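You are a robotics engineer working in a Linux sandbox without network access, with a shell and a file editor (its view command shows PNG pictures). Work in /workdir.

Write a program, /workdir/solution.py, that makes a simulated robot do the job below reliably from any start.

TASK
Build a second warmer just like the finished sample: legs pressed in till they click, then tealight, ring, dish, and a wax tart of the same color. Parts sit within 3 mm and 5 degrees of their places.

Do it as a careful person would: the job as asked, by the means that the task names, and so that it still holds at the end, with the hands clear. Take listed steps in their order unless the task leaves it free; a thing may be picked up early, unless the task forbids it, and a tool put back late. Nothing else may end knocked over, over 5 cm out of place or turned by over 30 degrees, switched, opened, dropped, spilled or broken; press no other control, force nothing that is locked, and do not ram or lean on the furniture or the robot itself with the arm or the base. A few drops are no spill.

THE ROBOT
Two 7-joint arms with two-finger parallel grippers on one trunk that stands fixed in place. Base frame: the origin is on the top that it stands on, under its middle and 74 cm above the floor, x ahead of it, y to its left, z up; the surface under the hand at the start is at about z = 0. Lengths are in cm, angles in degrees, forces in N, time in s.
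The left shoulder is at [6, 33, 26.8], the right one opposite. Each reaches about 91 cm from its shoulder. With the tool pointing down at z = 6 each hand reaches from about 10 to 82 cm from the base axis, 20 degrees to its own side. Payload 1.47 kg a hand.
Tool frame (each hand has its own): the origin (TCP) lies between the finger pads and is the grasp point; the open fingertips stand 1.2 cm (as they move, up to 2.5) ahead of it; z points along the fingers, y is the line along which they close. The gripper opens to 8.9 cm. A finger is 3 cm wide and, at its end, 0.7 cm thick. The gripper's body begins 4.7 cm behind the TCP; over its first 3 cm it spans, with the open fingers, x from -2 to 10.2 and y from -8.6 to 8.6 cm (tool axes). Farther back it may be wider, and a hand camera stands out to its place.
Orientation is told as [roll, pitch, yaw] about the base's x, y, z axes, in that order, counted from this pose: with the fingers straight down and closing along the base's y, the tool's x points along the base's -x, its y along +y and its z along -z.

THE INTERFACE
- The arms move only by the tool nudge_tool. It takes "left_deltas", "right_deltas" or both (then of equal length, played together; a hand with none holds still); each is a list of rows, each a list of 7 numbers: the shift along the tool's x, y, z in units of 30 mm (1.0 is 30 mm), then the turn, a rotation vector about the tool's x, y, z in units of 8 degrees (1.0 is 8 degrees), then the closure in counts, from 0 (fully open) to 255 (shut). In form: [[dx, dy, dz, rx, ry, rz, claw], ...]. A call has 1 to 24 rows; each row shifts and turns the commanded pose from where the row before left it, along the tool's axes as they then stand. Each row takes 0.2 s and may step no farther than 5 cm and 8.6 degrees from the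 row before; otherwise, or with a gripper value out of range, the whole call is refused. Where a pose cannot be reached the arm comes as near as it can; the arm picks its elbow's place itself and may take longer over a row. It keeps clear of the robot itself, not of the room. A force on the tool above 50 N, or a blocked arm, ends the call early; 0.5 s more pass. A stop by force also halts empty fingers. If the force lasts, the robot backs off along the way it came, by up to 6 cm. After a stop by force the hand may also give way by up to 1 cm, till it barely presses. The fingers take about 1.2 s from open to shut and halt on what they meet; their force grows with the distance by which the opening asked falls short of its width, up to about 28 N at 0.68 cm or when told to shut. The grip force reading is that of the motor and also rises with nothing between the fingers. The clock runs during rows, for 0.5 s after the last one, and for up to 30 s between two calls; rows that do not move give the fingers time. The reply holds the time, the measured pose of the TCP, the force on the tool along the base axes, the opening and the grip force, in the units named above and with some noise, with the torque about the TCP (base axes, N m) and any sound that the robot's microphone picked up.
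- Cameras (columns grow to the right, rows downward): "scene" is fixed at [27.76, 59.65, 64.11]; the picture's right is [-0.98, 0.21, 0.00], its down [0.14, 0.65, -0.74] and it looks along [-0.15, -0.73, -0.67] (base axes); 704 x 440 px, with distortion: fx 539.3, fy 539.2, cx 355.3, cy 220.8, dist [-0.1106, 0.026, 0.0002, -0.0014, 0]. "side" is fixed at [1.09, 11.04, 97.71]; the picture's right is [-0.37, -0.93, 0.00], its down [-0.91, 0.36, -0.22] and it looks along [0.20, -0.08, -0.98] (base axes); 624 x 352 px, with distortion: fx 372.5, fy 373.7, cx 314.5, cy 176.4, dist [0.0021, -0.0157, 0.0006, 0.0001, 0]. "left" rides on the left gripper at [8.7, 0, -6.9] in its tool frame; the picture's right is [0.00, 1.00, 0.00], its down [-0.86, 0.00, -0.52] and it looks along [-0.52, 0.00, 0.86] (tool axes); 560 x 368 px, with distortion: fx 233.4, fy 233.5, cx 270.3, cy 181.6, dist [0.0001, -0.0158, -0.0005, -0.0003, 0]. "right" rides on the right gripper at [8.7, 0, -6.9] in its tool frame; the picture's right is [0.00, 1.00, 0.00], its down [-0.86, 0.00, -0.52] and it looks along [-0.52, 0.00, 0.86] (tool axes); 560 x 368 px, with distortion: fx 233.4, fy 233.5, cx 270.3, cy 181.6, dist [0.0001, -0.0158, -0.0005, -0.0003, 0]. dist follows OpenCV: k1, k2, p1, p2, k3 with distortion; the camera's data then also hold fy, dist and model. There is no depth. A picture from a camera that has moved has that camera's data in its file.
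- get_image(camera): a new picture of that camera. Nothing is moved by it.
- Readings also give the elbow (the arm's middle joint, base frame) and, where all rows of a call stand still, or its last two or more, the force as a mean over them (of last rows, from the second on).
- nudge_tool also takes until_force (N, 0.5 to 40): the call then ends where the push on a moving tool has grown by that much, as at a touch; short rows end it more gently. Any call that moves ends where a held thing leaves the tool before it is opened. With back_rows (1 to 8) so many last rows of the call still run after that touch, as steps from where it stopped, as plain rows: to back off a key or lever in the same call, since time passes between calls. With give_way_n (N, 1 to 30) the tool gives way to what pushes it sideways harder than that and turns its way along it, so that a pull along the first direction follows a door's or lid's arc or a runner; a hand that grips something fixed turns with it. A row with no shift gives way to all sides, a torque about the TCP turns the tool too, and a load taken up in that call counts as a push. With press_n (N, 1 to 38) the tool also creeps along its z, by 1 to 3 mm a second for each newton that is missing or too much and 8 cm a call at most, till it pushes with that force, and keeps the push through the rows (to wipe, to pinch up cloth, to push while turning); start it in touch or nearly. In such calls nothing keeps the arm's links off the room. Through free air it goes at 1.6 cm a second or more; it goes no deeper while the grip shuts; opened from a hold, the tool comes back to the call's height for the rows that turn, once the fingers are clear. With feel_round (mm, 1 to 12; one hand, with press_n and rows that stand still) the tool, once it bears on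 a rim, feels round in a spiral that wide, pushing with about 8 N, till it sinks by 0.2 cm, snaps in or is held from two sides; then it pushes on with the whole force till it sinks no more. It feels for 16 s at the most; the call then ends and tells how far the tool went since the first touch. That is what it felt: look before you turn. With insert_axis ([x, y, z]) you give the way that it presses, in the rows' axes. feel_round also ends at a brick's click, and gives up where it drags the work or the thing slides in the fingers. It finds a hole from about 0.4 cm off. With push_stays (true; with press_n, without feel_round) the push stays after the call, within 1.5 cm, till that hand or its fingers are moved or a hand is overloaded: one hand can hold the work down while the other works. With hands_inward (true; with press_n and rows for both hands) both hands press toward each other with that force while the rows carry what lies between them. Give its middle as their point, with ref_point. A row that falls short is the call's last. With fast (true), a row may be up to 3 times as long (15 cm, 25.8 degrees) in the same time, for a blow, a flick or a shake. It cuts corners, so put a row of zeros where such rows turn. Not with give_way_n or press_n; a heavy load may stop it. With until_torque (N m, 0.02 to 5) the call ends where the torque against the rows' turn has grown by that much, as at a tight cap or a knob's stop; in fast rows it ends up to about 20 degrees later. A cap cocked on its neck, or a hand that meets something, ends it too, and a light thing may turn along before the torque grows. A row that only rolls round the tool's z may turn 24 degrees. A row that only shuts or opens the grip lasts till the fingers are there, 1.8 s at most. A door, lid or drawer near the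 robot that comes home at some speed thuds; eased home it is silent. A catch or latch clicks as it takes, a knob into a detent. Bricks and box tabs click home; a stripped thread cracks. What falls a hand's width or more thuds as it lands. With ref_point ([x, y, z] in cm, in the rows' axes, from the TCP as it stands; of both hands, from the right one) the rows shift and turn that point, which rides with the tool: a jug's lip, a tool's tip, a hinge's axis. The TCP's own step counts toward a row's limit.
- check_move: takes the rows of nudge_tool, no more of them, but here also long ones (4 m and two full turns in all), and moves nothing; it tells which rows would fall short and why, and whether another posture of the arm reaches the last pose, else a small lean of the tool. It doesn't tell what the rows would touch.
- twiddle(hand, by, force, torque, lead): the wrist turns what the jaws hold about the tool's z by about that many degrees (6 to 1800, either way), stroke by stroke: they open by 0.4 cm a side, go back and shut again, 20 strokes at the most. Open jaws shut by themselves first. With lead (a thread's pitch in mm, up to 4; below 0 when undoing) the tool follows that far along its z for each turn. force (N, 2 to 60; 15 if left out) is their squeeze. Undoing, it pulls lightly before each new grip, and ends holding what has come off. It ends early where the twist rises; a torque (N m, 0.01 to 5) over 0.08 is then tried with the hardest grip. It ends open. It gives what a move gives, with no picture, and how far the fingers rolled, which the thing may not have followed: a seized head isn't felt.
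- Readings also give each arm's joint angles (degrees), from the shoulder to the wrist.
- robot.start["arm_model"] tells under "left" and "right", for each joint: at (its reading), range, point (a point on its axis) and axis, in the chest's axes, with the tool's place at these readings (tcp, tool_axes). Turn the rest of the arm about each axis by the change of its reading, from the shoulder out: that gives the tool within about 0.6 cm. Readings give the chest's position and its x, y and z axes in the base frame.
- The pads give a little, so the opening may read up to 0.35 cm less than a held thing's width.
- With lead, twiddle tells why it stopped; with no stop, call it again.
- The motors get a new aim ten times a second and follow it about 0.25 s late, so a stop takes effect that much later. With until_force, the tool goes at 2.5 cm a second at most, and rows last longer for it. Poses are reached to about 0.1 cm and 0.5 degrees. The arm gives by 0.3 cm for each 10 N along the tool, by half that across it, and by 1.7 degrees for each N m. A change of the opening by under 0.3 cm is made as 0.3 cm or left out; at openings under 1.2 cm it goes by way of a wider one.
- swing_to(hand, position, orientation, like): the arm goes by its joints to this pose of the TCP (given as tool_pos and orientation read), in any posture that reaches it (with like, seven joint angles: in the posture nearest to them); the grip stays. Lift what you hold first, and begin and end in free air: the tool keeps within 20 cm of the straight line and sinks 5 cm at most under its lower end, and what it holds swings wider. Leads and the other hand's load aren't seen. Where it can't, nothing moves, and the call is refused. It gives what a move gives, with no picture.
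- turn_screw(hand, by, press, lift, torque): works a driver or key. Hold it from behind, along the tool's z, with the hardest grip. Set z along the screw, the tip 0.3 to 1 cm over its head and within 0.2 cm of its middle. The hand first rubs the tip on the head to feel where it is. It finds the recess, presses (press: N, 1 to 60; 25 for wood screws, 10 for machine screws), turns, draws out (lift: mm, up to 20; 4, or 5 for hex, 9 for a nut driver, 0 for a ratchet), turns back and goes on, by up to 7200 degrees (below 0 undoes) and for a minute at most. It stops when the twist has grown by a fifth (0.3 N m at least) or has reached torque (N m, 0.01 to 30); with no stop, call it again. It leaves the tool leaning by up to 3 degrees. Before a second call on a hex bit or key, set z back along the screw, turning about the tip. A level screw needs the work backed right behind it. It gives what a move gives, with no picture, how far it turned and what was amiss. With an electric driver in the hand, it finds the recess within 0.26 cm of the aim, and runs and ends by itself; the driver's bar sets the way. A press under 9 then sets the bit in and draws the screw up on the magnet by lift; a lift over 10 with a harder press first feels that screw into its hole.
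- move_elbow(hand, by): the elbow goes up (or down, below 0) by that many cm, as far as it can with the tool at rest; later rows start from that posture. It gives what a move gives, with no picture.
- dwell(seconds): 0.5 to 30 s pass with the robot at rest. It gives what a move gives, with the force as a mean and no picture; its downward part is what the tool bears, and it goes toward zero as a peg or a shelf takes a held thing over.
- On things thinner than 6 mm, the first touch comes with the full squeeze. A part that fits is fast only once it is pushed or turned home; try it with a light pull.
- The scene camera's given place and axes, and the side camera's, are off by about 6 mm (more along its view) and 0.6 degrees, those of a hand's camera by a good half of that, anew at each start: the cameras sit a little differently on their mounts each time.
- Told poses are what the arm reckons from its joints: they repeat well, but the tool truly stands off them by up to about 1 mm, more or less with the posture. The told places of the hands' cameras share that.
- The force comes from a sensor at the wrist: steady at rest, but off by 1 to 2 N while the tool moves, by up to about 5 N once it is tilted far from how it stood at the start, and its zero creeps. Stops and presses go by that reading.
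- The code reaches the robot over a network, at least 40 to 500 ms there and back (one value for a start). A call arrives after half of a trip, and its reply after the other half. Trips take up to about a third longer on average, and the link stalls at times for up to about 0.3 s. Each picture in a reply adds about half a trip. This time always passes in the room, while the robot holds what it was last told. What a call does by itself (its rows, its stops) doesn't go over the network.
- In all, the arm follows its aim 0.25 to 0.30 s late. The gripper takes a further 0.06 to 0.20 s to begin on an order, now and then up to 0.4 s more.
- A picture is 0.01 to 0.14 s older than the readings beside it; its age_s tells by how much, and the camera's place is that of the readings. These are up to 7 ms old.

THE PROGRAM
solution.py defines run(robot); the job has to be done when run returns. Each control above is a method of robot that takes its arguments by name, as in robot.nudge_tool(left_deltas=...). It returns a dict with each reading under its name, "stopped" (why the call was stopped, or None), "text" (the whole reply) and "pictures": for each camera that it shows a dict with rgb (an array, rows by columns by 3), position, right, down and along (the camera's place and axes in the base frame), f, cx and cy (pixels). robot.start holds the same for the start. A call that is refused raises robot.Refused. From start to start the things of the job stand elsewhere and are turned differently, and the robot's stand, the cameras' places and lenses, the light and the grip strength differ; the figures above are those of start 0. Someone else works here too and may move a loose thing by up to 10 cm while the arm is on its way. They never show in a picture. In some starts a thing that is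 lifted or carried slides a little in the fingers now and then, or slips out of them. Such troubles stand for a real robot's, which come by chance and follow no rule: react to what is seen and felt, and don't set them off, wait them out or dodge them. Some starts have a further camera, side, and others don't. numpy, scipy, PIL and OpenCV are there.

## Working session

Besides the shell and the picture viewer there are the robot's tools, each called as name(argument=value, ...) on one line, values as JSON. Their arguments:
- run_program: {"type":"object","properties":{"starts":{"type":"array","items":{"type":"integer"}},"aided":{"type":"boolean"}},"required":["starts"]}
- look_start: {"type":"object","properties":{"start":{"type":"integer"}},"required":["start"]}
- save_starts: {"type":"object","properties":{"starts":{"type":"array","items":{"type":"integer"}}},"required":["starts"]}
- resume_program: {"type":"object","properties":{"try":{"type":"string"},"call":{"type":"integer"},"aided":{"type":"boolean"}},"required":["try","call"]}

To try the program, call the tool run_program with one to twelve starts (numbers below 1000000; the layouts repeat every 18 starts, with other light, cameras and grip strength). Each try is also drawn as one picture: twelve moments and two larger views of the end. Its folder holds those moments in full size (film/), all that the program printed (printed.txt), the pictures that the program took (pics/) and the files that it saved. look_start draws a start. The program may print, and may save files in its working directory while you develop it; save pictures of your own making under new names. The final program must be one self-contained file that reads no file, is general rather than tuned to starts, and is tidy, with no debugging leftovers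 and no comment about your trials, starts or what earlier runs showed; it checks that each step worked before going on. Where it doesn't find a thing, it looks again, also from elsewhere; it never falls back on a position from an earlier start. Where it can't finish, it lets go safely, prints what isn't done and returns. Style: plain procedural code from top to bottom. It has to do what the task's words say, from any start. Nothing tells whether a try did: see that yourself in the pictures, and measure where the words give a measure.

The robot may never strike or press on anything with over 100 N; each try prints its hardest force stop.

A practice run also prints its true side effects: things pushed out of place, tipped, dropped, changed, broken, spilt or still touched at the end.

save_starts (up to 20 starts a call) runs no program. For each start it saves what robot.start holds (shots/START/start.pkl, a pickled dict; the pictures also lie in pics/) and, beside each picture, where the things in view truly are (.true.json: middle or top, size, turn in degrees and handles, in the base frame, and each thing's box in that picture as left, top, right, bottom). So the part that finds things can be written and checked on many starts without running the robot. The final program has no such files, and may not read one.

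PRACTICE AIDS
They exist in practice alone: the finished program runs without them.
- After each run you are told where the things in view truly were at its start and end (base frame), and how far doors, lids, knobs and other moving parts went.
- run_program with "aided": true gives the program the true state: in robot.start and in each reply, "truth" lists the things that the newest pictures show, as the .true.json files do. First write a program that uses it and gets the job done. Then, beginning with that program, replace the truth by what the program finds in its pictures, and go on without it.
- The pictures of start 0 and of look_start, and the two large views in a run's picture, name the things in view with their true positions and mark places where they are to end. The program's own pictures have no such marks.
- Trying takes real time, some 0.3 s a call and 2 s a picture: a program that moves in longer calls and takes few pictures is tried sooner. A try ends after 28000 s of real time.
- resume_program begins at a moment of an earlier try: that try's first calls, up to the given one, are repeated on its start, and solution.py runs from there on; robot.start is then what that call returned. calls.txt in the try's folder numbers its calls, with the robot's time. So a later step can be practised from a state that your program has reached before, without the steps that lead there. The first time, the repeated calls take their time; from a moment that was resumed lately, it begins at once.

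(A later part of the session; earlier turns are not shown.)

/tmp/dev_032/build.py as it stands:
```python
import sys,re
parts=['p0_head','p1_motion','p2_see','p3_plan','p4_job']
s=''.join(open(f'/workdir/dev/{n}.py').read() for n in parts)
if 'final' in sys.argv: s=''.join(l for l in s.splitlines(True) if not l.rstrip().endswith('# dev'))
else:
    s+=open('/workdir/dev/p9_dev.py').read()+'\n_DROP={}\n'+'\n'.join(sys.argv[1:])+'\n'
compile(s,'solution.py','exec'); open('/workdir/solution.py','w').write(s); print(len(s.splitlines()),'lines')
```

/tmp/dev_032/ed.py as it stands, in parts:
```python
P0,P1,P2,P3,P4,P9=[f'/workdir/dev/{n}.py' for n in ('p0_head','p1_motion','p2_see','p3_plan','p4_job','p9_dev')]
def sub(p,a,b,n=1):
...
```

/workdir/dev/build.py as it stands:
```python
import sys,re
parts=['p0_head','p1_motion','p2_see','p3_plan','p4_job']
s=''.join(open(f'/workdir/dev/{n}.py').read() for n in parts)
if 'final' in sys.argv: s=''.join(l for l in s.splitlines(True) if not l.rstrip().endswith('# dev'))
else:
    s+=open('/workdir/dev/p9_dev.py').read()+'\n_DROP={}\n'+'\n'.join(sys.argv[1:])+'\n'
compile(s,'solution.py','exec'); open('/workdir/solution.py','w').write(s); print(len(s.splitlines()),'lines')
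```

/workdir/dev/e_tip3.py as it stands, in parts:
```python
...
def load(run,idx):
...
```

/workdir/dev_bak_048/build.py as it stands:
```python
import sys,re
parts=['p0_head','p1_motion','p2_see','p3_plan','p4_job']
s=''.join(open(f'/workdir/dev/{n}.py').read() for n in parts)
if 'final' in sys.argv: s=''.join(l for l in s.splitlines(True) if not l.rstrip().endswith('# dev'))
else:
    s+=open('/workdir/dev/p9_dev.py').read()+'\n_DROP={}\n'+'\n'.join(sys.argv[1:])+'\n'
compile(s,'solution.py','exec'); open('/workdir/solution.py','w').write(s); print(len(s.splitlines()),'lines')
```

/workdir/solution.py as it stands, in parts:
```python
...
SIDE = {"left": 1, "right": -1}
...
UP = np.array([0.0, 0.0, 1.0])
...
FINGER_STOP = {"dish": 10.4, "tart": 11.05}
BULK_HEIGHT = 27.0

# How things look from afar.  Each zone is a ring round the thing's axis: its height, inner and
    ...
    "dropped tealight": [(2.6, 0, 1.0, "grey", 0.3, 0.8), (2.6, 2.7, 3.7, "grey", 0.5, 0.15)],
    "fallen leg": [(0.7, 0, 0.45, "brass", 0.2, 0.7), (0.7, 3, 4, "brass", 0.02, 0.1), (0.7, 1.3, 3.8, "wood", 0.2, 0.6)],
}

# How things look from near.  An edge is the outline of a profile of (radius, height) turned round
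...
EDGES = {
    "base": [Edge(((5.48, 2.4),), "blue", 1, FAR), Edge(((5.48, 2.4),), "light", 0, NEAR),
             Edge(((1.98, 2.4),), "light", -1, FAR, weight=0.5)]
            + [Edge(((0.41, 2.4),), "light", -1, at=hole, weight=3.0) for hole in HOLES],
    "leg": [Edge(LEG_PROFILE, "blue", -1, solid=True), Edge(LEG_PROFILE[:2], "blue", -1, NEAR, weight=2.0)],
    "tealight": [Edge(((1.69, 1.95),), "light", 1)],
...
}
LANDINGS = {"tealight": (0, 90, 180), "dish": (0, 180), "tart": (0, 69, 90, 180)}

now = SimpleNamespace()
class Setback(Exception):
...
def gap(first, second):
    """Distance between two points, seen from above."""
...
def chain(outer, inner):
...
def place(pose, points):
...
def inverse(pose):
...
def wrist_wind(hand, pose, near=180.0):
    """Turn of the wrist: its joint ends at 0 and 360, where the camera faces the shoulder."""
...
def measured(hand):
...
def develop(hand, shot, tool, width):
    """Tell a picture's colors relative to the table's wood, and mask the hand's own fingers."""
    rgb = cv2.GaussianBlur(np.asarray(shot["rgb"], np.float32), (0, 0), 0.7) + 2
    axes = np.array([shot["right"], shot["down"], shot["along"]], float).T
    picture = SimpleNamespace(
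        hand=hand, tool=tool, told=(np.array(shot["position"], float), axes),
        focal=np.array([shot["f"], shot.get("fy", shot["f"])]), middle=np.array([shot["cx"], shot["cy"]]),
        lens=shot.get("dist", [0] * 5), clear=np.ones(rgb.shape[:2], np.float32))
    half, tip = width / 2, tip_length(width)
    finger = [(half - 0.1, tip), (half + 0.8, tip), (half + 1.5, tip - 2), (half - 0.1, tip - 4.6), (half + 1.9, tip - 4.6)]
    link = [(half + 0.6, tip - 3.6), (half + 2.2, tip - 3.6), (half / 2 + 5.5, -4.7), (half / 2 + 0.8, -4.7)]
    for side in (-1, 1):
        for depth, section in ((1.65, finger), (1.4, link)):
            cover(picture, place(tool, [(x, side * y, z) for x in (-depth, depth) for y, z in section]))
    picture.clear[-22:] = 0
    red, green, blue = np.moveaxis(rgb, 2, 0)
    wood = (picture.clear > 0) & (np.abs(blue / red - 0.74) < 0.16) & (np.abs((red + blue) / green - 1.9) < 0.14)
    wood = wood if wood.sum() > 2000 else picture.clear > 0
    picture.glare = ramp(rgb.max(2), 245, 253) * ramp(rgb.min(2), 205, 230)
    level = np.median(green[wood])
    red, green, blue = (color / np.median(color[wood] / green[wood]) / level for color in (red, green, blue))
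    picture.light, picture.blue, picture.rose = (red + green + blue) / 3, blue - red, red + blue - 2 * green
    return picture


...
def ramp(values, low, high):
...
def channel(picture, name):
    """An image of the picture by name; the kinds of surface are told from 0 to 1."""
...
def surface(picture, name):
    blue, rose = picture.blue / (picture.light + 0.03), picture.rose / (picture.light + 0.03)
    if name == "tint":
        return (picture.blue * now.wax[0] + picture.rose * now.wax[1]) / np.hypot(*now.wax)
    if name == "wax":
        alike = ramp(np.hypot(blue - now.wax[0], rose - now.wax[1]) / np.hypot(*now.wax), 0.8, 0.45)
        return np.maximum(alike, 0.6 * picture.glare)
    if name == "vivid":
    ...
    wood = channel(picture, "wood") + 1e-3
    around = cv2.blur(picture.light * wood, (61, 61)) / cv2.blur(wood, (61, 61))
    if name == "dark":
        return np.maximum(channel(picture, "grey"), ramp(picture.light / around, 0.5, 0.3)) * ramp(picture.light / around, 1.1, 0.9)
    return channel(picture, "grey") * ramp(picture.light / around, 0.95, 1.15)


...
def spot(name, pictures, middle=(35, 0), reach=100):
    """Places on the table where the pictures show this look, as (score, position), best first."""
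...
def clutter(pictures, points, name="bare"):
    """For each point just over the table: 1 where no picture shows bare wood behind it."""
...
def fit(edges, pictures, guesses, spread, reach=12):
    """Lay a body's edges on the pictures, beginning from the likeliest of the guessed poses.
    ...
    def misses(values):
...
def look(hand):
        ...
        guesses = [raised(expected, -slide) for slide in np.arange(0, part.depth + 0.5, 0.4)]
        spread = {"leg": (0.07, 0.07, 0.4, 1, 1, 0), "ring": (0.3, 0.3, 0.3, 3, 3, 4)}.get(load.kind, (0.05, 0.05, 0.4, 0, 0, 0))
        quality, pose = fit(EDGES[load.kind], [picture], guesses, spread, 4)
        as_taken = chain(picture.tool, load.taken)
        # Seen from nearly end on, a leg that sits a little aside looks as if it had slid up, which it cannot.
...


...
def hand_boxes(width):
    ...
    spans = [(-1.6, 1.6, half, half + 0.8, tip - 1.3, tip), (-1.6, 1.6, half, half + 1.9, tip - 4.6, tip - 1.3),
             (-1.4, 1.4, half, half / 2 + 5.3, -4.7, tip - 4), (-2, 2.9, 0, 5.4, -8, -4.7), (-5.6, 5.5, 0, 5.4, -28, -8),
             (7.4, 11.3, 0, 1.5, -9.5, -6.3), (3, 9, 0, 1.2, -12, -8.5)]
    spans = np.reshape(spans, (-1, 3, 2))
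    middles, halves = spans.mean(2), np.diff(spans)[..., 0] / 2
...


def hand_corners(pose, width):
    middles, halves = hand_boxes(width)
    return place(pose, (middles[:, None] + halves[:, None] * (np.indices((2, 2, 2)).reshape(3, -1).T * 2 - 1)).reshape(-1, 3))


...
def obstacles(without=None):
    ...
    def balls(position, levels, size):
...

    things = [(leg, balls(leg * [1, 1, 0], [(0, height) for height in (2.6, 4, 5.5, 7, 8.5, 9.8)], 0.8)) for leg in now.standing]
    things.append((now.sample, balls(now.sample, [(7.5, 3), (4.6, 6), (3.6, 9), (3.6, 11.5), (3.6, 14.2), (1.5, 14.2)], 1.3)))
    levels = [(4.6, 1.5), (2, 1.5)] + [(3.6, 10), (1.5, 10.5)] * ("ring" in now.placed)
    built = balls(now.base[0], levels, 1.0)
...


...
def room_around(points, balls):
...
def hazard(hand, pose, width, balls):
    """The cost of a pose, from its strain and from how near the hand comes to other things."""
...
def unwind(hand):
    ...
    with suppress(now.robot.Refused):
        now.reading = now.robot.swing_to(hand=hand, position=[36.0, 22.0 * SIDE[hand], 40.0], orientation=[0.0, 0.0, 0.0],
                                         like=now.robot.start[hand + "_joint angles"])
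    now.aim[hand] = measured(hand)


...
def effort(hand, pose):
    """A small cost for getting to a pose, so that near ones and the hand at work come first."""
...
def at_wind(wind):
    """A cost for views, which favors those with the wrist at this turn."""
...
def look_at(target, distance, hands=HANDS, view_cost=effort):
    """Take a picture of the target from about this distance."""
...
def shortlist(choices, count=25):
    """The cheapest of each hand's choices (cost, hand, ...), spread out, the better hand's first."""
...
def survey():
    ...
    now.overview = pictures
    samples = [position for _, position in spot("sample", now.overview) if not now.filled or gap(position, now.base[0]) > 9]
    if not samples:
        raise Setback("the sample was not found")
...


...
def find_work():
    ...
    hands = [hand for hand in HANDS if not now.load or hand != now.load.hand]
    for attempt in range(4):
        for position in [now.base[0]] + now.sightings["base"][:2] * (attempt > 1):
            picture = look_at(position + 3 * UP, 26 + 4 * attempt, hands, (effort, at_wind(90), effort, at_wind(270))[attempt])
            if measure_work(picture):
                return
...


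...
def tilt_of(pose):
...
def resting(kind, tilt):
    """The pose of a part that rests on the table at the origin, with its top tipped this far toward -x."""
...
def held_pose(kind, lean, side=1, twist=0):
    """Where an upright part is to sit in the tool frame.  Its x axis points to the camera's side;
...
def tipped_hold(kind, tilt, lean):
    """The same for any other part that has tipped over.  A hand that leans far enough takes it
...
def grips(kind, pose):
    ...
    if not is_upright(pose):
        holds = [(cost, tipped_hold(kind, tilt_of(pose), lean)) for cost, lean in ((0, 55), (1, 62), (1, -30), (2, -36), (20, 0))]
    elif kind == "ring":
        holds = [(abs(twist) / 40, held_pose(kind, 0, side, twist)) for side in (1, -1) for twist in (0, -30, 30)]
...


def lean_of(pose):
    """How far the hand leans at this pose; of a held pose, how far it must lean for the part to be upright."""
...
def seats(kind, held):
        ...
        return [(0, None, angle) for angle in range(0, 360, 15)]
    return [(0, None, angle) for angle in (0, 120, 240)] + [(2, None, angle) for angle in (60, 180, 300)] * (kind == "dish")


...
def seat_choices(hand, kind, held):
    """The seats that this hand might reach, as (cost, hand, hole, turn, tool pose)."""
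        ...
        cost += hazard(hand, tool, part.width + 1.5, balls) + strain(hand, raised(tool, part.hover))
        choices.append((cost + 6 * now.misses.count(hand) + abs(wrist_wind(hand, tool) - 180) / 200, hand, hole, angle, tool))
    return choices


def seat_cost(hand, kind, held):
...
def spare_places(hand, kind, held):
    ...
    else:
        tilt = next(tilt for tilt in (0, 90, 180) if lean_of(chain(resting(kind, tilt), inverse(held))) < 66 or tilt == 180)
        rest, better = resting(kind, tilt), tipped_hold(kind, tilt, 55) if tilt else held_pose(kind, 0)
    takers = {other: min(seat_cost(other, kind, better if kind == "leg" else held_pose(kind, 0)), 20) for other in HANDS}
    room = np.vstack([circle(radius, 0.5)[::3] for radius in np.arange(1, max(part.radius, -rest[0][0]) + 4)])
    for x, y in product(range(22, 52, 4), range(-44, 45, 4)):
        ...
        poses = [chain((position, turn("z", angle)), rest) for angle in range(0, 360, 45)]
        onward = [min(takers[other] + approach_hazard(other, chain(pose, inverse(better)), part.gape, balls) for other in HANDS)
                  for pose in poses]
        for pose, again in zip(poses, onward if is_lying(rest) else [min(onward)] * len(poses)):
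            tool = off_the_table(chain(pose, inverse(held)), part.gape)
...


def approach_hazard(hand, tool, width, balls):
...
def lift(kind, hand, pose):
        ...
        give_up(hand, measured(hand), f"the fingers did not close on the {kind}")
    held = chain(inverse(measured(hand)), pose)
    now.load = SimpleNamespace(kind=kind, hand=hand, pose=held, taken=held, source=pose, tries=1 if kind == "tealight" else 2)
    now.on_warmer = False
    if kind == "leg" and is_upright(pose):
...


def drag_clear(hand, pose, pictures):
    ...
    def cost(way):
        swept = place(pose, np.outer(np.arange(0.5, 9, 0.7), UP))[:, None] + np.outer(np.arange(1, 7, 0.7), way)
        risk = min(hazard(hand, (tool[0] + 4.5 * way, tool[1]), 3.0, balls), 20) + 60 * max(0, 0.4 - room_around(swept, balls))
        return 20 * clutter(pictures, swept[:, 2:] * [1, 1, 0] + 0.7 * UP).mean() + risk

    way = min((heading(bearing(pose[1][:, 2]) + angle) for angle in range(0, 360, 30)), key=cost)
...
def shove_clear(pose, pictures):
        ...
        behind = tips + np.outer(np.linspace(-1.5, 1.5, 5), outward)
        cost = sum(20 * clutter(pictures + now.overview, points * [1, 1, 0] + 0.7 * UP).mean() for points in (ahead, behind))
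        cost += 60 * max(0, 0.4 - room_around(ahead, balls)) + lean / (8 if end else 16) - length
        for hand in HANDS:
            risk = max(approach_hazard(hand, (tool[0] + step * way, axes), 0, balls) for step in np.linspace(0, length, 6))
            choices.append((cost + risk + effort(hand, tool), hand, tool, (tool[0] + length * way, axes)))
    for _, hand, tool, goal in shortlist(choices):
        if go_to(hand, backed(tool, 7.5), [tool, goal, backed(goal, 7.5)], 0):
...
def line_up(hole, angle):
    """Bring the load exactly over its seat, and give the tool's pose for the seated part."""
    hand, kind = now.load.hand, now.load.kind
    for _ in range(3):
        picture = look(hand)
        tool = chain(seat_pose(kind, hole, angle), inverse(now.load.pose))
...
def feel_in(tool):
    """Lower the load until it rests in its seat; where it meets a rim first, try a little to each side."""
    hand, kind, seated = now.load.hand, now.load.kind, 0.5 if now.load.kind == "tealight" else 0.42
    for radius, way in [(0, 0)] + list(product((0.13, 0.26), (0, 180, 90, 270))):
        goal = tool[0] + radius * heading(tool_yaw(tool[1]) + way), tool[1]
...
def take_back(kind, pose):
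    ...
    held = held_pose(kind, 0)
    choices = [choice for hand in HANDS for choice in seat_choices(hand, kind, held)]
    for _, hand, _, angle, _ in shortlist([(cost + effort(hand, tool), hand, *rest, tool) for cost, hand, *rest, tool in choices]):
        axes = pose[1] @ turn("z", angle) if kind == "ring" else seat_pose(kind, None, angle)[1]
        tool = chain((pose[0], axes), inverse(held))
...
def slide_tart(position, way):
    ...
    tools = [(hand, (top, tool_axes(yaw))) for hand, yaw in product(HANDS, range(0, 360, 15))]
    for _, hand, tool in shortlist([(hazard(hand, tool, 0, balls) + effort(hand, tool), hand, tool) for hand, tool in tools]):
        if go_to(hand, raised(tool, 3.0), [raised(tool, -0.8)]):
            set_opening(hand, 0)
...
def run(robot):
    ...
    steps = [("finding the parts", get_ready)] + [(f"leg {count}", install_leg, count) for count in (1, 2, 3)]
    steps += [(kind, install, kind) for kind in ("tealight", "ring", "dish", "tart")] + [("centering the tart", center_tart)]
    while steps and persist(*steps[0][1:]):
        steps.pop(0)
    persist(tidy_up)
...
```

```bash
cd /workdir && python3 - <<'E'
import sys; sys.path.insert(0,'dev')
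from ed import *
sub(P0,'''    "fallen leg": [(0.7, 0, 0.45, "brass", 0.2, 0.7), (0.7, 3, 4, "brass", 0.02, 0.1), (0.7, 1.3, 3.8, "wood", 0.2, 0.6)],
''','''    "fallen leg": [(0.7, 0, 0.45, "brass", 0.2, 0.7), (0.7, 3, 4, "brass", 0.02, 0.1),
                   (0.7, 1.3, 3.8, "wood", 0.2, 0.6)],
''')
sub(P0,'''LANDINGS = {''','''LANDINGS = {''')
sub(P0,'''BULK_HEIGHT = 27.0
''','''PLAY_IN_FINGERS = {"leg": (0.07, 0.07, 0.4, 1, 1, 0), "ring": (0.3, 0.3, 0.3, 3, 3, 4),
                   **dict.fromkeys(("tealight", "dish", "tart"), (0.05, 0.05, 0.4, 0, 0, 0))}
BULK_HEIGHT = 27.0
''')
sub(P2,'''        spread = {"leg": (0.07, 0.07, 0.4, 1, 1, 0), "ring": (0.3, 0.3, 0.3, 3, 3, 4)}.get(load.kind, (0.05, 0.05, 0.4, 0, 0, 0))
        quality, pose = fit(EDGES[load.kind], [picture], guesses, spread, 4)
''','''        quality, pose = fit(EDGES[load.kind], [picture], guesses, PLAY_IN_FINGERS[load.kind], 4)
''')
sub(P2,'''    finger = [(half - 0.1, tip), (half + 0.8, tip), (half + 1.5, tip - 2), (half - 0.1, tip - 4.6), (half + 1.9, tip - 4.6)]
''','''    finger = [(half - 0.1, tip), (half + 0.8, tip), (half + 1.5, tip - 2),
              (half - 0.1, tip - 4.6), (half + 1.9, tip - 4.6)]
''')
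sub(P2,'''    around = cv2.blur(picture.light * wood, (61, 61)) / cv2.blur(wood, (61, 61))
    if name == "dark":
        return np.maximum(channel(picture, "grey"), ramp(picture.light / around, 0.5, 0.3)) * ramp(picture.light / around, 1.1, 0.9)
    return channel(picture, "grey") * ramp(picture.light / around, 0.95, 1.15)
''','''    relative = picture.light / (cv2.blur(picture.light * wood, (61, 61)) / cv2.blur(wood, (61, 61)))
    if name == "dark":
        return np.maximum(channel(picture, "grey"), ramp(relative, 0.5, 0.3)) * ramp(relative, 1.1, 0.9)
    return channel(picture, "grey") * ramp(relative, 0.95, 1.15)
''')
sub(P3,'''             (-1.4, 1.4, half, half / 2 + 5.3, -4.7, tip - 4), (-2, 2.9, 0, 5.4, -8, -4.7), (-5.6, 5.5, 0, 5.4, -28, -8),
             (7.4, 11.3, 0, 1.5, -9.5, -6.3), (3, 9, 0, 1.2, -12, -8.5)]
''','''             (-1.4, 1.4, half, half / 2 + 5.3, -4.7, tip - 4), (-2, 2.9, 0, 5.4, -8, -4.7),
             (-5.6, 5.5, 0, 5.4, -28, -8), (7.4, 11.3, 0, 1.5, -9.5, -6.3), (3, 9, 0, 1.2, -12, -8.5)]
''')
sub(P3,'''    return place(pose, (middles[:, None] + halves[:, None] * (np.indices((2, 2, 2)).reshape(3, -1).T * 2 - 1)).reshape(-1, 3))
''','''    signs = np.array(list(product((-1, 1), repeat=3)))
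    return place(pose, (middles[:, None] + halves[:, None] * signs).reshape(-1, 3))
''')
sub(P3,'''    things = [(leg, balls(leg * [1, 1, 0], [(0, height) for height in (2.6, 4, 5.5, 7, 8.5, 9.8)], 0.8)) for leg in now.standing]
    things.append((now.sample, balls(now.sample, [(7.5, 3), (4.6, 6), (3.6, 9), (3.6, 11.5), (3.6, 14.2), (1.5, 14.2)], 1.3)))
''','''    levels = [(0, height) for height in (2.6, 4, 5.5, 7, 8.5, 9.8)]
    things = [(leg, balls(leg * [1, 1, 0], levels, 0.8)) for leg in now.standing]
    levels = [(7.5, 3), (4.6, 6), (3.6, 9), (3.6, 11.5), (3.6, 14.2), (1.5, 14.2)]
    things.append((now.sample, balls(now.sample, levels, 1.3)))
''')
sub(P3,'''        now.reading = now.robot.swing_to(hand=hand, position=[36.0, 22.0 * SIDE[hand], 40.0], orientation=[0.0, 0.0, 0.0],
                                         like=now.robot.start[hand + "_joint angles"])
''','''        now.reading = now.robot.swing_to(hand=hand, position=[36.0, 22.0 * SIDE[hand], 40.0],
                                         orientation=[0.0, 0.0, 0.0], like=now.robot.start[hand + "_joint angles"])
''')
sub(P4,'''    samples = [position for _, position in spot("sample", now.overview) if not now.filled or gap(position, now.base[0]) > 9]
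''','''    samples = [position for _, position in spot("sample", pictures) if not now.filled or gap(position, now.base[0]) > 9]
''')
sub(P4,'''    for attempt in range(4):
        for position in [now.base[0]] + now.sightings["base"][:2] * (attempt > 1):
            picture = look_at(position + 3 * UP, 26 + 4 * attempt, hands, (effort, at_wind(90), effort, at_wind(270))[attempt])
''','''    for attempt, view_cost in enumerate((effort, at_wind(90), effort, at_wind(270))):
        for position in [now.base[0]] + now.sightings["base"][:2] * (attempt > 1):
            picture = look_at(position + 3 * UP, 26 + 4 * attempt, hands, view_cost)
''')
sub(P4,'''        holds = [(cost, tipped_hold(kind, tilt_of(pose), lean)) for cost, lean in ((0, 55), (1, 62), (1, -30), (2, -36), (20, 0))]
''','''        leans = (0, 55), (1, 62), (1, -30), (2, -36), (20, 0)
        holds = [(cost, tipped_hold(kind, tilt_of(pose), lean)) for cost, lean in leans]
''')
sub(P4,'''    return [(0, None, angle) for angle in (0, 120, 240)] + [(2, None, angle) for angle in (60, 180, 300)] * (kind == "dish")
''','''    return [(2 * (angle % 120 > 0), None, angle) for angle in range(0, 360, 60 if kind == "dish" else 120)]
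''')
sub(P4,'''        choices.append((cost + 6 * now.misses.count(hand) + abs(wrist_wind(hand, tool) - 180) / 200, hand, hole, angle, tool))
''','''        cost += 6 * now.misses.count(hand) + abs(wrist_wind(hand, tool) - 180) / 200
        choices.append((cost, hand, hole, angle, tool))
''')
sub(P4,'''        tilt = next(tilt for tilt in (0, 90, 180) if lean_of(chain(resting(kind, tilt), inverse(held))) < 66 or tilt == 180)
''','''        tilt = next((tilt for tilt in (0, 90) if lean_of(chain(resting(kind, tilt), inverse(held))) < 66), 180)
''')
sub(P4,'''    takers = {other: min(seat_cost(other, kind, better if kind == "leg" else held_pose(kind, 0)), 20) for other in HANDS}
''','''    last_hold = better if kind == "leg" else held_pose(kind, 0)
    takers = {other: min(seat_cost(other, kind, last_hold), 20) for other in HANDS}
''')
sub(P4,'''        onward = [min(takers[other] + approach_hazard(other, chain(pose, inverse(better)), part.gape, balls) for other in HANDS)
                  for pose in poses]
''','''        onward = [min(takers[other] + approach_hazard(other, chain(pose, inverse(better)), part.gape, balls)
                      for other in HANDS) for pose in poses]
''')
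sub(P4,'''    held = chain(inverse(measured(hand)), pose)
    now.load = SimpleNamespace(kind=kind, hand=hand, pose=held, taken=held, source=pose, tries=1 if kind == "tealight" else 2)
''','''    held, tries = chain(inverse(measured(hand)), pose), 1 if kind == "tealight" else 2
    now.load = SimpleNamespace(kind=kind, hand=hand, pose=held, taken=held, source=pose, tries=tries)
''')
sub(P4,'''        risk = min(hazard(hand, (tool[0] + 4.5 * way, tool[1]), 3.0, balls), 20) + 60 * max(0, 0.4 - room_around(swept, balls))
''','''        risk = min(hazard(hand, (tool[0] + 4.5 * way, tool[1]), 3.0, balls), 20)
        risk += 60 * max(0, 0.4 - room_around(swept, balls))
''')
sub(P4,'''        cost = sum(20 * clutter(pictures + now.overview, points * [1, 1, 0] + 0.7 * UP).mean() for points in (ahead, behind))
''','''        cost = sum(20 * clutter(pictures + now.overview, points * [1, 1, 0] + 0.7 * UP).mean()
                   for points in (ahead, behind))
''')
sub(P4,'''            risk = max(approach_hazard(hand, (tool[0] + step * way, axes), 0, balls) for step in np.linspace(0, length, 6))
''','''            risk = max(approach_hazard(hand, (tool[0] + step * way, axes), 0, balls)
                       for step in np.linspace(0, length, 6))
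''')
sub(P4,'''    choices = [choice for hand in HANDS for choice in seat_choices(hand, kind, held)]
    for _, hand, _, angle, _ in shortlist([(cost + effort(hand, tool), hand, *rest, tool) for cost, hand, *rest, tool in choices]):
''','''    choices = [(cost + effort(hand, tool), hand, angle)
               for hand in HANDS for cost, _, _, angle, tool in seat_choices(hand, kind, held)]
    for _, hand, angle in shortlist(choices):
''')
sub(P4,'''    for _, hand, tool in shortlist([(hazard(hand, tool, 0, balls) + effort(hand, tool), hand, tool) for hand, tool in tools]):
''','''    choices = [(hazard(hand, tool, 0, balls) + effort(hand, tool), hand, tool) for hand, tool in tools]
    for _, hand, tool in shortlist(choices):
''')
sub(P4,'''    steps += [(kind, install, kind) for kind in ("tealight", "ring", "dish", "tart")] + [("centering the tart", center_tart)]
''','''    steps += [(kind, install, kind) for kind in ("tealight", "ring", "dish", "tart")]
    steps += [("centering the tart", center_tart)]
''')
sub(P4,'''    hand, kind, seated = now.load.hand, now.load.kind, 0.5 if now.load.kind == "tealight" else 0.42
''','''    hand, kind = now.load.hand, now.load.kind
    seated = 0.5 if kind == "tealight" else 0.42
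''')
sub(P4,'''    """Lower the load until it rests in its seat; where it meets a rim first, try a little to each side."""
''','''    """Lower the load until it rests in its seat; where it meets a rim first, try a little to each side.
    A leg is also in its hole once it sinks well below a rim that it has met."""
''')
E
python3 dev/build.py final && awk 'length>120 {print FNR": "$0}' solution.py; python3 dev/build.py
```

```text
1866 lines
1959 lines
```

run_program(starts=[156,157,158,159,160,161,162,163,164,165,166,167])

```text
start 156: the program ran to its end; ended at 667 s after 397 calls; force stops 0; side effects: none; picture: runs/050_start156/film.png
truly, at the start (base frame, cm): warmer base middle [16.9, -15.2, 1.2], turned 12.0 degrees; tall tealight middle [21.3, 2.8, 1.1], turned 84.0 degrees; warmer ring middle [22.6, -30.3, 1.1], turned 53.0 degrees; warmer dish middle [14.9, -49.0, 1.3], turned 7.0 degrees; pink wax tart middle [54.4, -6.0, 0.9], turned -179.0 degrees; brass leg middle [32.6, 4.2, 5.9], turned -73.0 degrees; brass leg middle [34.1, -0.6, 5.9], turned -73.0 degrees; brass leg middle [35.6, -5.3, 5.9], turned -73.0 degrees; sample warmer middle [45.0, -17.0, 7.7], turned -90.0 degrees; green wax tart middle [34.0, -42.0, 0.9], turned -90.0 degrees; leg block middle [34.1, -0.6, 1.0], turned -73.0 degrees; leaflet middle [55.6, -55.0, 13.3], turned 90.0 degrees; ring rest middle [26.5, -32.0, 0.5], turned -90.0 degrees; carousel turntable middle [73.0, -27.0, 10.3], turned 90.0 degrees
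truly, at the end (base frame, cm): warmer base middle [16.8, -15.4, 1.2], turned 12.0 degrees; tall tealight middle [16.8, -15.4, 2.7], turned 126.0 degrees; warmer ring middle [16.8, -15.4, 10.0], turned 12.0 degrees; warmer dish middle [16.8, -15.5, 10.1], turned -175.0 degrees; pink wax tart middle [16.8, -15.4, 10.2], turned 128.0 degrees; brass leg middle [20.2, -16.5, 6.3], turned -61.0 degrees; brass leg middle [14.1, -17.8, 6.3], turned -91.0 degrees; brass leg middle [16.0, -11.9, 6.3], turned -120.0 degrees
Setback: the dish slipped out of the fingers.
The warmer is built.

start 157: the program ran to its end; ended at 446 s after 354 calls; force stops 0; side effects: none; picture: runs/050_start157/film.png
truly, at the start (base frame, cm): warmer base middle [17.0, -2.4, 1.2], turned 124.0 degrees; tall tealight middle [27.6, 11.8, 1.1], turned 169.0 degrees; warmer ring middle [20.9, -23.3, 1.4], turned 92.0 degrees; warmer dish middle [24.2, -38.7, 1.3], turned 100.0 degrees; pink wax tart middle [21.3, -13.5, 0.9], turned -163.0 degrees; brass leg middle [42.0, 14.0, 5.9], turned -93.0 degrees; brass leg middle [41.7, 9.0, 5.9], turned -93.0 degrees; brass leg middle [41.4, 4.0, 5.9], turned -93.0 degrees; sample warmer middle [45.0, -7.0, 7.7], turned -90.0 degrees; leg block middle [41.7, 9.0, 1.0], turned -93.0 degrees; green wax tart middle [34.0, -32.0, 0.9], turned -90.0 degrees; leaflet middle [55.6, -45.0, 13.3], turned 90.0 degrees; ring rest middle [17.3, -24.5, 0.5], turned -70.0 degrees; carousel turntable middle [73.0, -17.0, 10.3], turned 90.0 degrees
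truly, at the end (base frame, cm): warmer base middle [17.0, -2.4, 1.2], turned 124.0 degrees; tall tealight middle [17.1, -2.4, 2.7], turned -157.0 degrees; warmer ring middle [17.0, -2.4, 10.0], turned 124.0 degrees; warmer dish middle [17.0, -2.3, 10.1], turned -155.0 degrees; pink wax tart middle [17.0, -2.3, 10.2], turned -157.0 degrees; brass leg middle [14.0, -4.5, 6.3], turned -120.0 degrees; brass leg middle [20.2, -4.0, 6.3], turned -104.0 degrees; brass leg middle [16.8, 1.2, 6.3], turned -105.0 degrees
The warmer is built.

start 158: the program ran to its end; ended at 563 s after 358 calls; force stops 0; side effects: none; picture: runs/050_start158/film.png
truly, at the start (base frame, cm): warmer base middle [22.2, -2.1, 1.2], turned -156.0 degrees; tall tealight middle [15.3, 9.6, 1.1], turned 96.0 degrees; warmer ring middle [21.9, -25.1, 1.4], turned 17.0 degrees; warmer dish middle [25.3, -44.4, 1.3], turned -142.0 degrees; pink wax tart middle [43.1, 7.1, 0.9], turned 33.0 degrees; brass leg middle [34.0, 19.1, 5.9], turned -129.0 degrees; brass leg middle [30.8, 15.3, 5.9], turned -129.0 degrees; brass leg middle [27.7, 11.4, 5.9], turned -129.0 degrees; sample warmer middle [45.0, -7.0, 7.7], turned -90.0 degrees; leg block middle [30.8, 15.3, 1.0], turned -129.0 degrees; green wax tart middle [34.0, -32.0, 0.9], turned -90.0 degrees; ring rest middle [19.8, -25.1, 0.5], turned -111.0 degrees; leaflet middle [55.6, -45.0, 13.3], turned 90.0 degrees
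truly, at the end (base frame, cm): warmer base middle [22.2, -2.1, 1.2], turned -156.0 degrees; tall tealight middle [22.2, -2.2, 2.7], turned 119.0 degrees; warmer ring middle [22.2, -2.1, 10.0], turned 84.0 degrees; warmer dish middle [22.3, -2.1, 10.1], turned -58.0 degrees; pink wax tart middle [22.2, -2.0, 10.2], turned -13.0 degrees; brass leg middle [23.7, -5.4, 6.3], turned -77.0 degrees; brass leg middle [24.4, 0.8, 6.3], turned -136.0 degrees; brass leg middle [18.6, -1.7, 6.3], turned -121.0 degrees
Setback: the fingers did not close on the tart.
The warmer is built.

start 159: the program ran to its end; ended at 598 s after 443 calls; force stops 0; side effects: none; picture: runs/050_start159/film.png
truly, at the start (base frame, cm): warmer base middle [19.8, -20.5, 1.2], turned 8.0 degrees; tall tealight middle [11.6, 13.3, 1.1], turned -83.0 degrees; warmer ring middle [28.4, -36.2, 1.1], turned -18.0 degrees; warmer dish middle [20.3, -58.5, 1.3], turned -158.0 degrees; pink wax tart middle [6.5, -6.3, 0.9], turned 123.0 degrees; brass leg middle [21.9, 3.1, 5.9], turned -100.0 degrees; brass leg middle [21.0, -1.8, 5.9], turned -100.0 degrees; brass leg middle [20.1, -6.8, 5.9], turned -100.0 degrees; leaflet middle [50.6, -60.0, 13.3], turned 90.0 degrees; sample warmer middle [40.0, -22.0, 7.7], turned -90.0 degrees; green wax tart middle [29.0, -47.0, 0.9], turned -90.0 degrees; ring rest middle [33.4, -35.6, 0.5], turned -67.0 degrees; leg block middle [21.0, -1.8, 1.0], turned -100.0 degrees; carousel turntable middle [68.0, -32.0, 10.3], turned 90.0 degrees
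truly, at the end (base frame, cm): warmer base middle [19.9, -20.6, 1.2], turned 7.0 degrees; tall tealight middle [19.8, -20.5, 2.7], turned -60.0 degrees; warmer ring middle [19.9, -20.6, 10.0], turned 7.0 degrees; warmer dish middle [20.0, -20.6, 10.1], turned -4.0 degrees; pink wax tart middle [19.9, -20.6, 10.2], turned -158.0 degrees; brass leg middle [23.2, -22.0, 6.3], turned -69.0 degrees; brass leg middle [17.0, -22.7, 6.3], turned -20.0 degrees; brass leg middle [19.4, -17.0, 6.3], turned -123.0 degrees
Setback: the fingers did not close on the ring.
The warmer is built.

start 160: the program ran to its end; ended at 452 s after 338 calls; force stops 0; side effects: none; picture: runs/050_start160/film.png
truly, at the start (base frame, cm): warmer base middle [16.9, -11.5, 1.2], turned -58.0 degrees; tall tealight middle [24.3, 11.5, 1.1], turned -87.0 degrees; warmer ring middle [24.9, -32.5, 1.4], turned 163.0 degrees; warmer dish middle [22.9, -53.0, 1.3], turned 150.0 degrees; pink wax tart middle [44.2, -2.5, 0.9], turned 167.0 degrees; brass leg middle [30.2, -2.2, 5.9], turned -82.0 degrees; brass leg middle [30.9, -7.2, 5.9], turned -82.0 degrees; brass leg middle [31.6, -12.1, 5.9], turned -82.0 degrees; leaflet middle [55.6, -55.0, 13.3], turned 90.0 degrees; green wax tart middle [34.0, -42.0, 0.9], turned -90.0 degrees; sample warmer middle [45.0, -17.0, 7.7], turned -90.0 degrees; ring rest middle [21.9, -34.5, 0.5], turned -108.0 degrees; leg block middle [30.9, -7.2, 1.0], turned -82.0 degrees; cream chime candle middle [74.0, -70.7, 5.8], turned 90.0 degrees; carousel turntable middle [73.0, -27.0, 10.3], turned 90.0 degrees
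truly, at the end (base frame, cm): warmer base middle [16.9, -11.5, 1.2], turned -58.0 degrees; tall tealight middle [16.8, -11.5, 2.7], turned -131.0 degrees; warmer ring middle [17.0, -11.5, 10.0], turned -178.0 degrees; warmer dish middle [16.9, -11.5, 10.1], turned -133.0 degrees; pink wax tart middle [17.0, -11.4, 10.2], turned 154.0 degrees; brass leg middle [17.0, -15.1, 6.3], turned -39.0 degrees; brass leg middle [20.0, -9.6, 6.3], turned -108.0 degrees; brass leg middle [13.7, -9.8, 6.3], turned -96.0 degrees
Setback: the fingers did not close on the dish.
The warmer is built.

start 161: the program ran to its end; ended at 536 s after 355 calls; force stops 0; side effects: none; picture: runs/050_start161/film.png
truly, at the start (base frame, cm): warmer base middle [28.4, -33.0, 1.2], turned -178.0 degrees; tall tealight middle [14.5, -17.5, 1.1], turned -173.0 degrees; warmer ring middle [62.5, -52.3, 0.4], turned 156.0 degrees; warmer dish middle [38.3, -52.1, 1.3], turned -168.0 degrees; pink wax tart middle [29.9, 3.1, 0.9], turned 136.0 degrees; brass leg middle [29.6, -16.0, 5.9], turned -39.0 degrees; brass leg middle [33.5, -19.2, 5.9], turned -39.0 degrees; brass leg middle [37.4, -22.3, 5.9], turned -39.0 degrees; sample warmer middle [50.9, -15.6, 7.7], turned -45.0 degrees; leg block middle [33.5, -19.2, 1.0], turned -39.0 degrees; ring rest middle [48.4, -39.2, 0.5], turned -45.0 degrees; carousel turntable middle [77.8, -2.8, 10.3], turned 135.0 degrees; green wax tart middle [60.8, -41.0, 0.9], turned -45.0 degrees
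truly, at the end (base frame, cm): warmer base middle [28.4, -33.0, 1.2], turned -179.0 degrees; tall tealight middle [28.5, -32.9, 2.7], turned 158.0 degrees; warmer ring middle [28.5, -33.0, 10.0], turned -58.0 degrees; warmer dish middle [28.4, -33.0, 10.1], turned -106.0 degrees; pink wax tart middle [28.5, -33.1, 10.2], turned 29.0 degrees; brass leg middle [28.5, -36.6, 6.3], turned 20.0 degrees; brass leg middle [25.3, -31.3, 6.3], turned -112.0 degrees; brass leg middle [31.5, -31.1, 6.3], turned -9.0 degrees
Setback: the fingers did not close on the tart.
The warmer is built.

start 162: the program ran to its end; ended at 649 s after 503 calls; force stops 0; side effects: none; picture: runs/050_start162/film.png
truly, at the start (base frame, cm): warmer base middle [24.7, -0.1, 1.2], turned -92.0 degrees; tall tealight middle [10.3, 1.0, 1.1], turned -114.0 degrees; warmer ring middle [31.0, -15.9, 0.4], turned 140.0 degrees; warmer dish middle [19.8, -37.2, 1.3], turned -32.0 degrees; pink wax tart middle [18.0, 19.6, 0.9], turned -168.0 degrees; brass leg middle [42.2, 18.3, 5.9], turned -115.0 degrees; brass leg middle [40.2, 13.8, 5.9], turned -115.0 degrees; brass leg middle [38.1, 9.3, 5.9], turned -115.0 degrees; sample warmer middle [40.0, -2.0, 7.7], turned -90.0 degrees; carousel turntable middle [68.0, -12.0, 10.3], turned 90.0 degrees; leg block middle [40.2, 13.8, 1.0], turned -115.0 degrees; leaflet middle [50.6, -40.0, 13.3], turned 90.0 degrees; green wax tart middle [29.0, -27.0, 0.9], turned -90.0 degrees; ring rest middle [21.5, -17.0, 0.5], turned -90.0 degrees; fan wheel middle [84.0, -18.5, 1.4], turned 90.0 degrees; teal party t-shirt middle [71.4, 33.0, 0.2], its own corners (two of the hem, then the upper outer ends) [[94.5, 49.7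, 0.2], [94.5, 16.4, 0.2], [59.9, 7.8, 0.3], [59.9, 58.2, 0.3]], the middle of its top edge [51.1, 33.0, 0.2], 100% lying open
truly, at the end (base frame, cm): warmer base middle [24.7, -0.1, 1.2], turned -92.0 degrees; tall tealight middle [24.8, -0.1, 2.7], turned 16.0 degrees; warmer ring middle [24.8, 0.0, 10.0], turned 148.0 degrees; warmer dish middle [24.7, -0.1, 10.1], turned 103.0 degrees; pink wax tart middle [24.7, -0.1, 10.2], turned 73.0 degrees; brass leg middle [22.8, -3.1, 6.3], turned -142.0 degrees; brass leg middle [28.3, -0.2, 6.3], turned 14.0 degrees; brass leg middle [23.1, 3.1, 6.3], turned -139.0 degrees
Setback: the fingers did not close on the tealight.
Setback: the dish slipped out of the fingers.
The warmer is built.

start 163: the program ran to its end; ended at 600 s after 416 calls; force stops 0; side effects: none; picture: runs/050_start163/film.png
truly, at the start (base frame, cm): warmer base middle [18.3, 2.1, 1.2], turned -124.0 degrees; tall tealight middle [32.1, 29.4, 1.1], turned -25.0 degrees; warmer ring middle [18.7, -15.7, 1.4], turned 92.0 degrees; warmer dish middle [21.6, -31.1, 1.3], turned -26.0 degrees; pink wax tart middle [11.8, 22.4, 0.9], turned 76.0 degrees; brass leg middle [40.3, 18.3, 5.9], turned -115.0 degrees; brass leg middle [38.2, 13.8, 5.9], turned -115.0 degrees; brass leg middle [36.0, 9.3, 5.9], turned -115.0 degrees; sample warmer middle [45.0, -2.0, 7.7], turned -90.0 degrees; leg block middle [38.2, 13.8, 1.0], turned -115.0 degrees; ring rest middle [21.3, -16.6, 0.5], turned -90.0 degrees; green wax tart middle [34.0, -27.0, 0.9], turned -90.0 degrees
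truly, at the end (base frame, cm): warmer base middle [18.3, 2.1, 1.2], turned -124.0 degrees; tall tealight middle [18.3, 2.1, 2.7], turned -14.0 degrees; warmer ring middle [18.3, 2.1, 10.0], turned 116.0 degrees; warmer dish middle [18.4, 2.2, 10.1], turned 44.0 degrees; pink wax tart middle [18.4, 2.2, 10.2], turned 177.0 degrees; brass leg middle [15.1, 0.5, 6.3], turned -97.0 degrees; brass leg middle [21.3, 0.1, 6.3], turned -28.0 degrees; brass leg middle [18.5, 5.7, 6.3], turned -90.0 degrees
The warmer is built.

start 164: the program ran to its end; ended at 578 s after 413 calls; force stops 0; side effects: none; picture: runs/050_start164/film.png
truly, at the start (base frame, cm): warmer base middle [16.4, 3.3, 1.2], turned -58.0 degrees; tall tealight middle [22.6, 36.2, 1.1], turned 14.0 degrees; warmer ring middle [37.1, -13.1, 0.4], turned -82.0 degrees; warmer dish middle [8.4, -15.3, 1.3], turned 156.0 degrees; pink wax tart middle [29.3, 20.9, 0.9], turned -52.0 degrees; brass leg middle [40.9, 23.6, 5.9], turned -87.0 degrees; brass leg middle [41.1, 18.6, 5.9], turned -87.0 degrees; brass leg middle [41.4, 13.6, 5.9], turned -87.0 degrees; sample warmer middle [45.0, 3.0, 7.7], turned -90.0 degrees; ring rest middle [26.5, -12.0, 0.5], turned -90.0 degrees; green wax tart middle [34.0, -22.0, 0.9], turned -90.0 degrees; leg block middle [41.1, 18.6, 1.0], turned -87.0 degrees; leaflet middle [55.6, -35.0, 13.3], turned 90.0 degrees; carousel turntable middle [73.0, -7.0, 10.3], turned 90.0 degrees
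truly, at the end (base frame, cm): warmer base middle [16.3, 3.3, 1.2], turned -58.0 degrees; tall tealight middle [16.4, 3.4, 2.7], turned -45.0 degrees; warmer ring middle [16.3, 3.3, 10.0], turned -58.0 degrees; warmer dish middle [16.2, 3.3, 10.1], turned 112.0 degrees; pink wax tart middle [16.2, 3.3, 10.2], turned -33.0 degrees; brass leg middle [16.5, -0.3, 6.3], turned -100.0 degrees; brass leg middle [19.4, 5.2, 6.3], turned -91.0 degrees; brass leg middle [13.2, 5.0, 6.3], turned -131.0 degrees
The warmer is built.

start 165: the program ran to its end; ended at 702 s after 424 calls; force stops 0; side effects: none; picture: runs/050_start165/film.png
truly, at the start (base frame, cm): warmer base middle [27.5, -9.9, 1.2], turned -90.0 degrees; tall tealight middle [12.2, -13.5, 1.1], turned 13.0 degrees; warmer ring middle [35.2, -26.4, 1.4], turned -135.0 degrees; warmer dish middle [6.5, -22.6, 1.3], turned -130.0 degrees; pink wax tart middle [20.5, 1.0, 0.9], turned -171.0 degrees; brass leg middle [37.5, 15.5, 5.9], turned -98.0 degrees; brass leg middle [36.8, 10.6, 5.9], turned -98.0 degrees; brass leg middle [36.1, 5.6, 5.9], turned -98.0 degrees; leg block middle [36.8, 10.6, 1.0], turned -98.0 degrees; sample warmer middle [45.0, -12.0, 7.7], turned -90.0 degrees; ring rest middle [30.6, -26.0, 0.5], turned -108.0 degrees; green wax tart middle [34.0, -37.0, 0.9], turned -90.0 degrees; leaflet middle [55.6, -50.0, 13.3], turned 90.0 degrees; carousel turntable middle [73.0, -22.0, 10.3], turned 90.0 degrees
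truly, at the end (base frame, cm): warmer base middle [27.5, -9.9, 1.2], turned -88.0 degrees; tall tealight middle [27.5, -10.0, 2.7], turned 66.0 degrees; warmer ring middle [27.6, -9.9, 10.0], turned 152.0 degrees; warmer dish middle [27.5, -9.8, 10.1], turned 51.0 degrees; pink wax tart middle [27.5, -9.8, 10.2], turned -103.0 degrees; brass leg middle [25.6, -6.9, 6.3], turned -40.0 degrees; brass leg middle [31.1, -9.8, 6.3], turned -122.0 degrees; brass leg middle [25.9, -13.1, 6.3], turned -124.0 degrees
Setback: the fingers did not close on the tealight.
The warmer is built.

start 166: the program ran to its end; ended at 544 s after 358 calls; force stops 0; side effects: none; picture: runs/050_start166/film.png
truly, at the start (base frame, cm): warmer base middle [45.2, -37.7, 1.2], turned -5.0 degrees; tall tealight middle [22.0, -43.9, 1.1], turned -139.0 degrees; warmer ring middle [41.5, -55.6, 0.4], turned 140.0 degrees; warmer dish middle [53.6, -70.4, 1.3], turned 140.0 degrees; pink wax tart middle [39.1, -6.9, 0.9], turned 101.0 degrees; brass leg middle [24.3, -20.1, 5.9], turned -41.0 degrees; brass leg middle [28.1, -23.3, 5.9], turned -41.0 degrees; brass leg middle [31.9, -26.6, 5.9], turned -41.0 degrees; sample warmer middle [58.0, -22.6, 7.7], turned -45.0 degrees; leg block middle [28.1, -23.3, 1.0], turned -41.0 degrees; teal party t-shirt middle [55.4, 24.3, 0.2], its own corners (two of the hem, then the upper outer ends) [[60.0, 52.5, 0.2], [83.6, 28.9, 0.2], [65.1, -1.7, 0.3], [29.5, 34.0, 0.3]], the middle of its top edge [41.1, 10.0, 0.2], 100% lying open; carousel turntable middle [84.9, -9.9, 10.3], turned 135.0 degrees
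truly, at the end (base frame, cm): warmer base middle [45.3, -37.7, 1.2], turned -4.0 degrees; tall tealight middle [45.3, -37.8, 2.7], turned -142.0 degrees; warmer ring middle [45.2, -37.7, 10.0], turned 116.0 degrees; warmer dish middle [45.1, -37.6, 10.1], turned 137.0 degrees; pink wax tart middle [45.2, -37.6, 10.2], turned 78.0 degrees; brass leg middle [42.0, -39.3, 6.3], turned -46.0 degrees; brass leg middle [48.2, -39.8, 6.3], turned -31.0 degrees; brass leg middle [45.5, -34.1, 6.3], turned -16.0 degrees
The warmer is built.

start 167: the program ran to its end; ended at 572 s after 355 calls; force stops 0; side effects: none; picture: runs/050_start167/film.png
truly, at the start (base frame, cm): warmer base middle [34.3, -32.7, 1.2], turned -53.0 degrees; tall tealight middle [15.3, -0.1, 1.1], turned 92.0 degrees; warmer ring middle [54.3, -61.9, 0.4], turned 153.0 degrees; warmer dish middle [41.7, -49.6, 1.3], turned 112.0 degrees; pink wax tart middle [17.8, -26.1, 0.9], turned 37.0 degrees; brass leg middle [22.9, -4.8, 5.9], turned -36.0 degrees; brass leg middle [26.9, -7.8, 5.9], turned -36.0 degrees; brass leg middle [31.0, -10.7, 5.9], turned -36.0 degrees; sample warmer middle [50.9, -15.6, 7.7], turned -45.0 degrees; leg block middle [26.9, -7.8, 1.0], turned -36.0 degrees; ring rest middle [48.4, -39.3, 0.5], turned -45.0 degrees; green wax tart middle [60.8, -41.0, 0.9], turned -45.0 degrees
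truly, at the end (base frame, cm): warmer base middle [34.3, -32.7, 1.2], turned -53.0 degrees; tall tealight middle [34.3, -32.7, 2.7], turned 70.0 degrees; warmer ring middle [34.3, -32.7, 10.0], turned -173.0 degrees; warmer dish middle [34.3, -32.7, 10.1], turned 178.0 degrees; pink wax tart middle [34.3, -32.7, 10.2], turned 76.0 degrees; brass leg middle [31.0, -31.3, 6.3], turned -120.0 degrees; brass leg middle [34.7, -36.3, 6.3], turned -15.0 degrees; brass leg middle [37.2, -30.6, 6.3], turned -43.0 degrees
The warmer is built.
```

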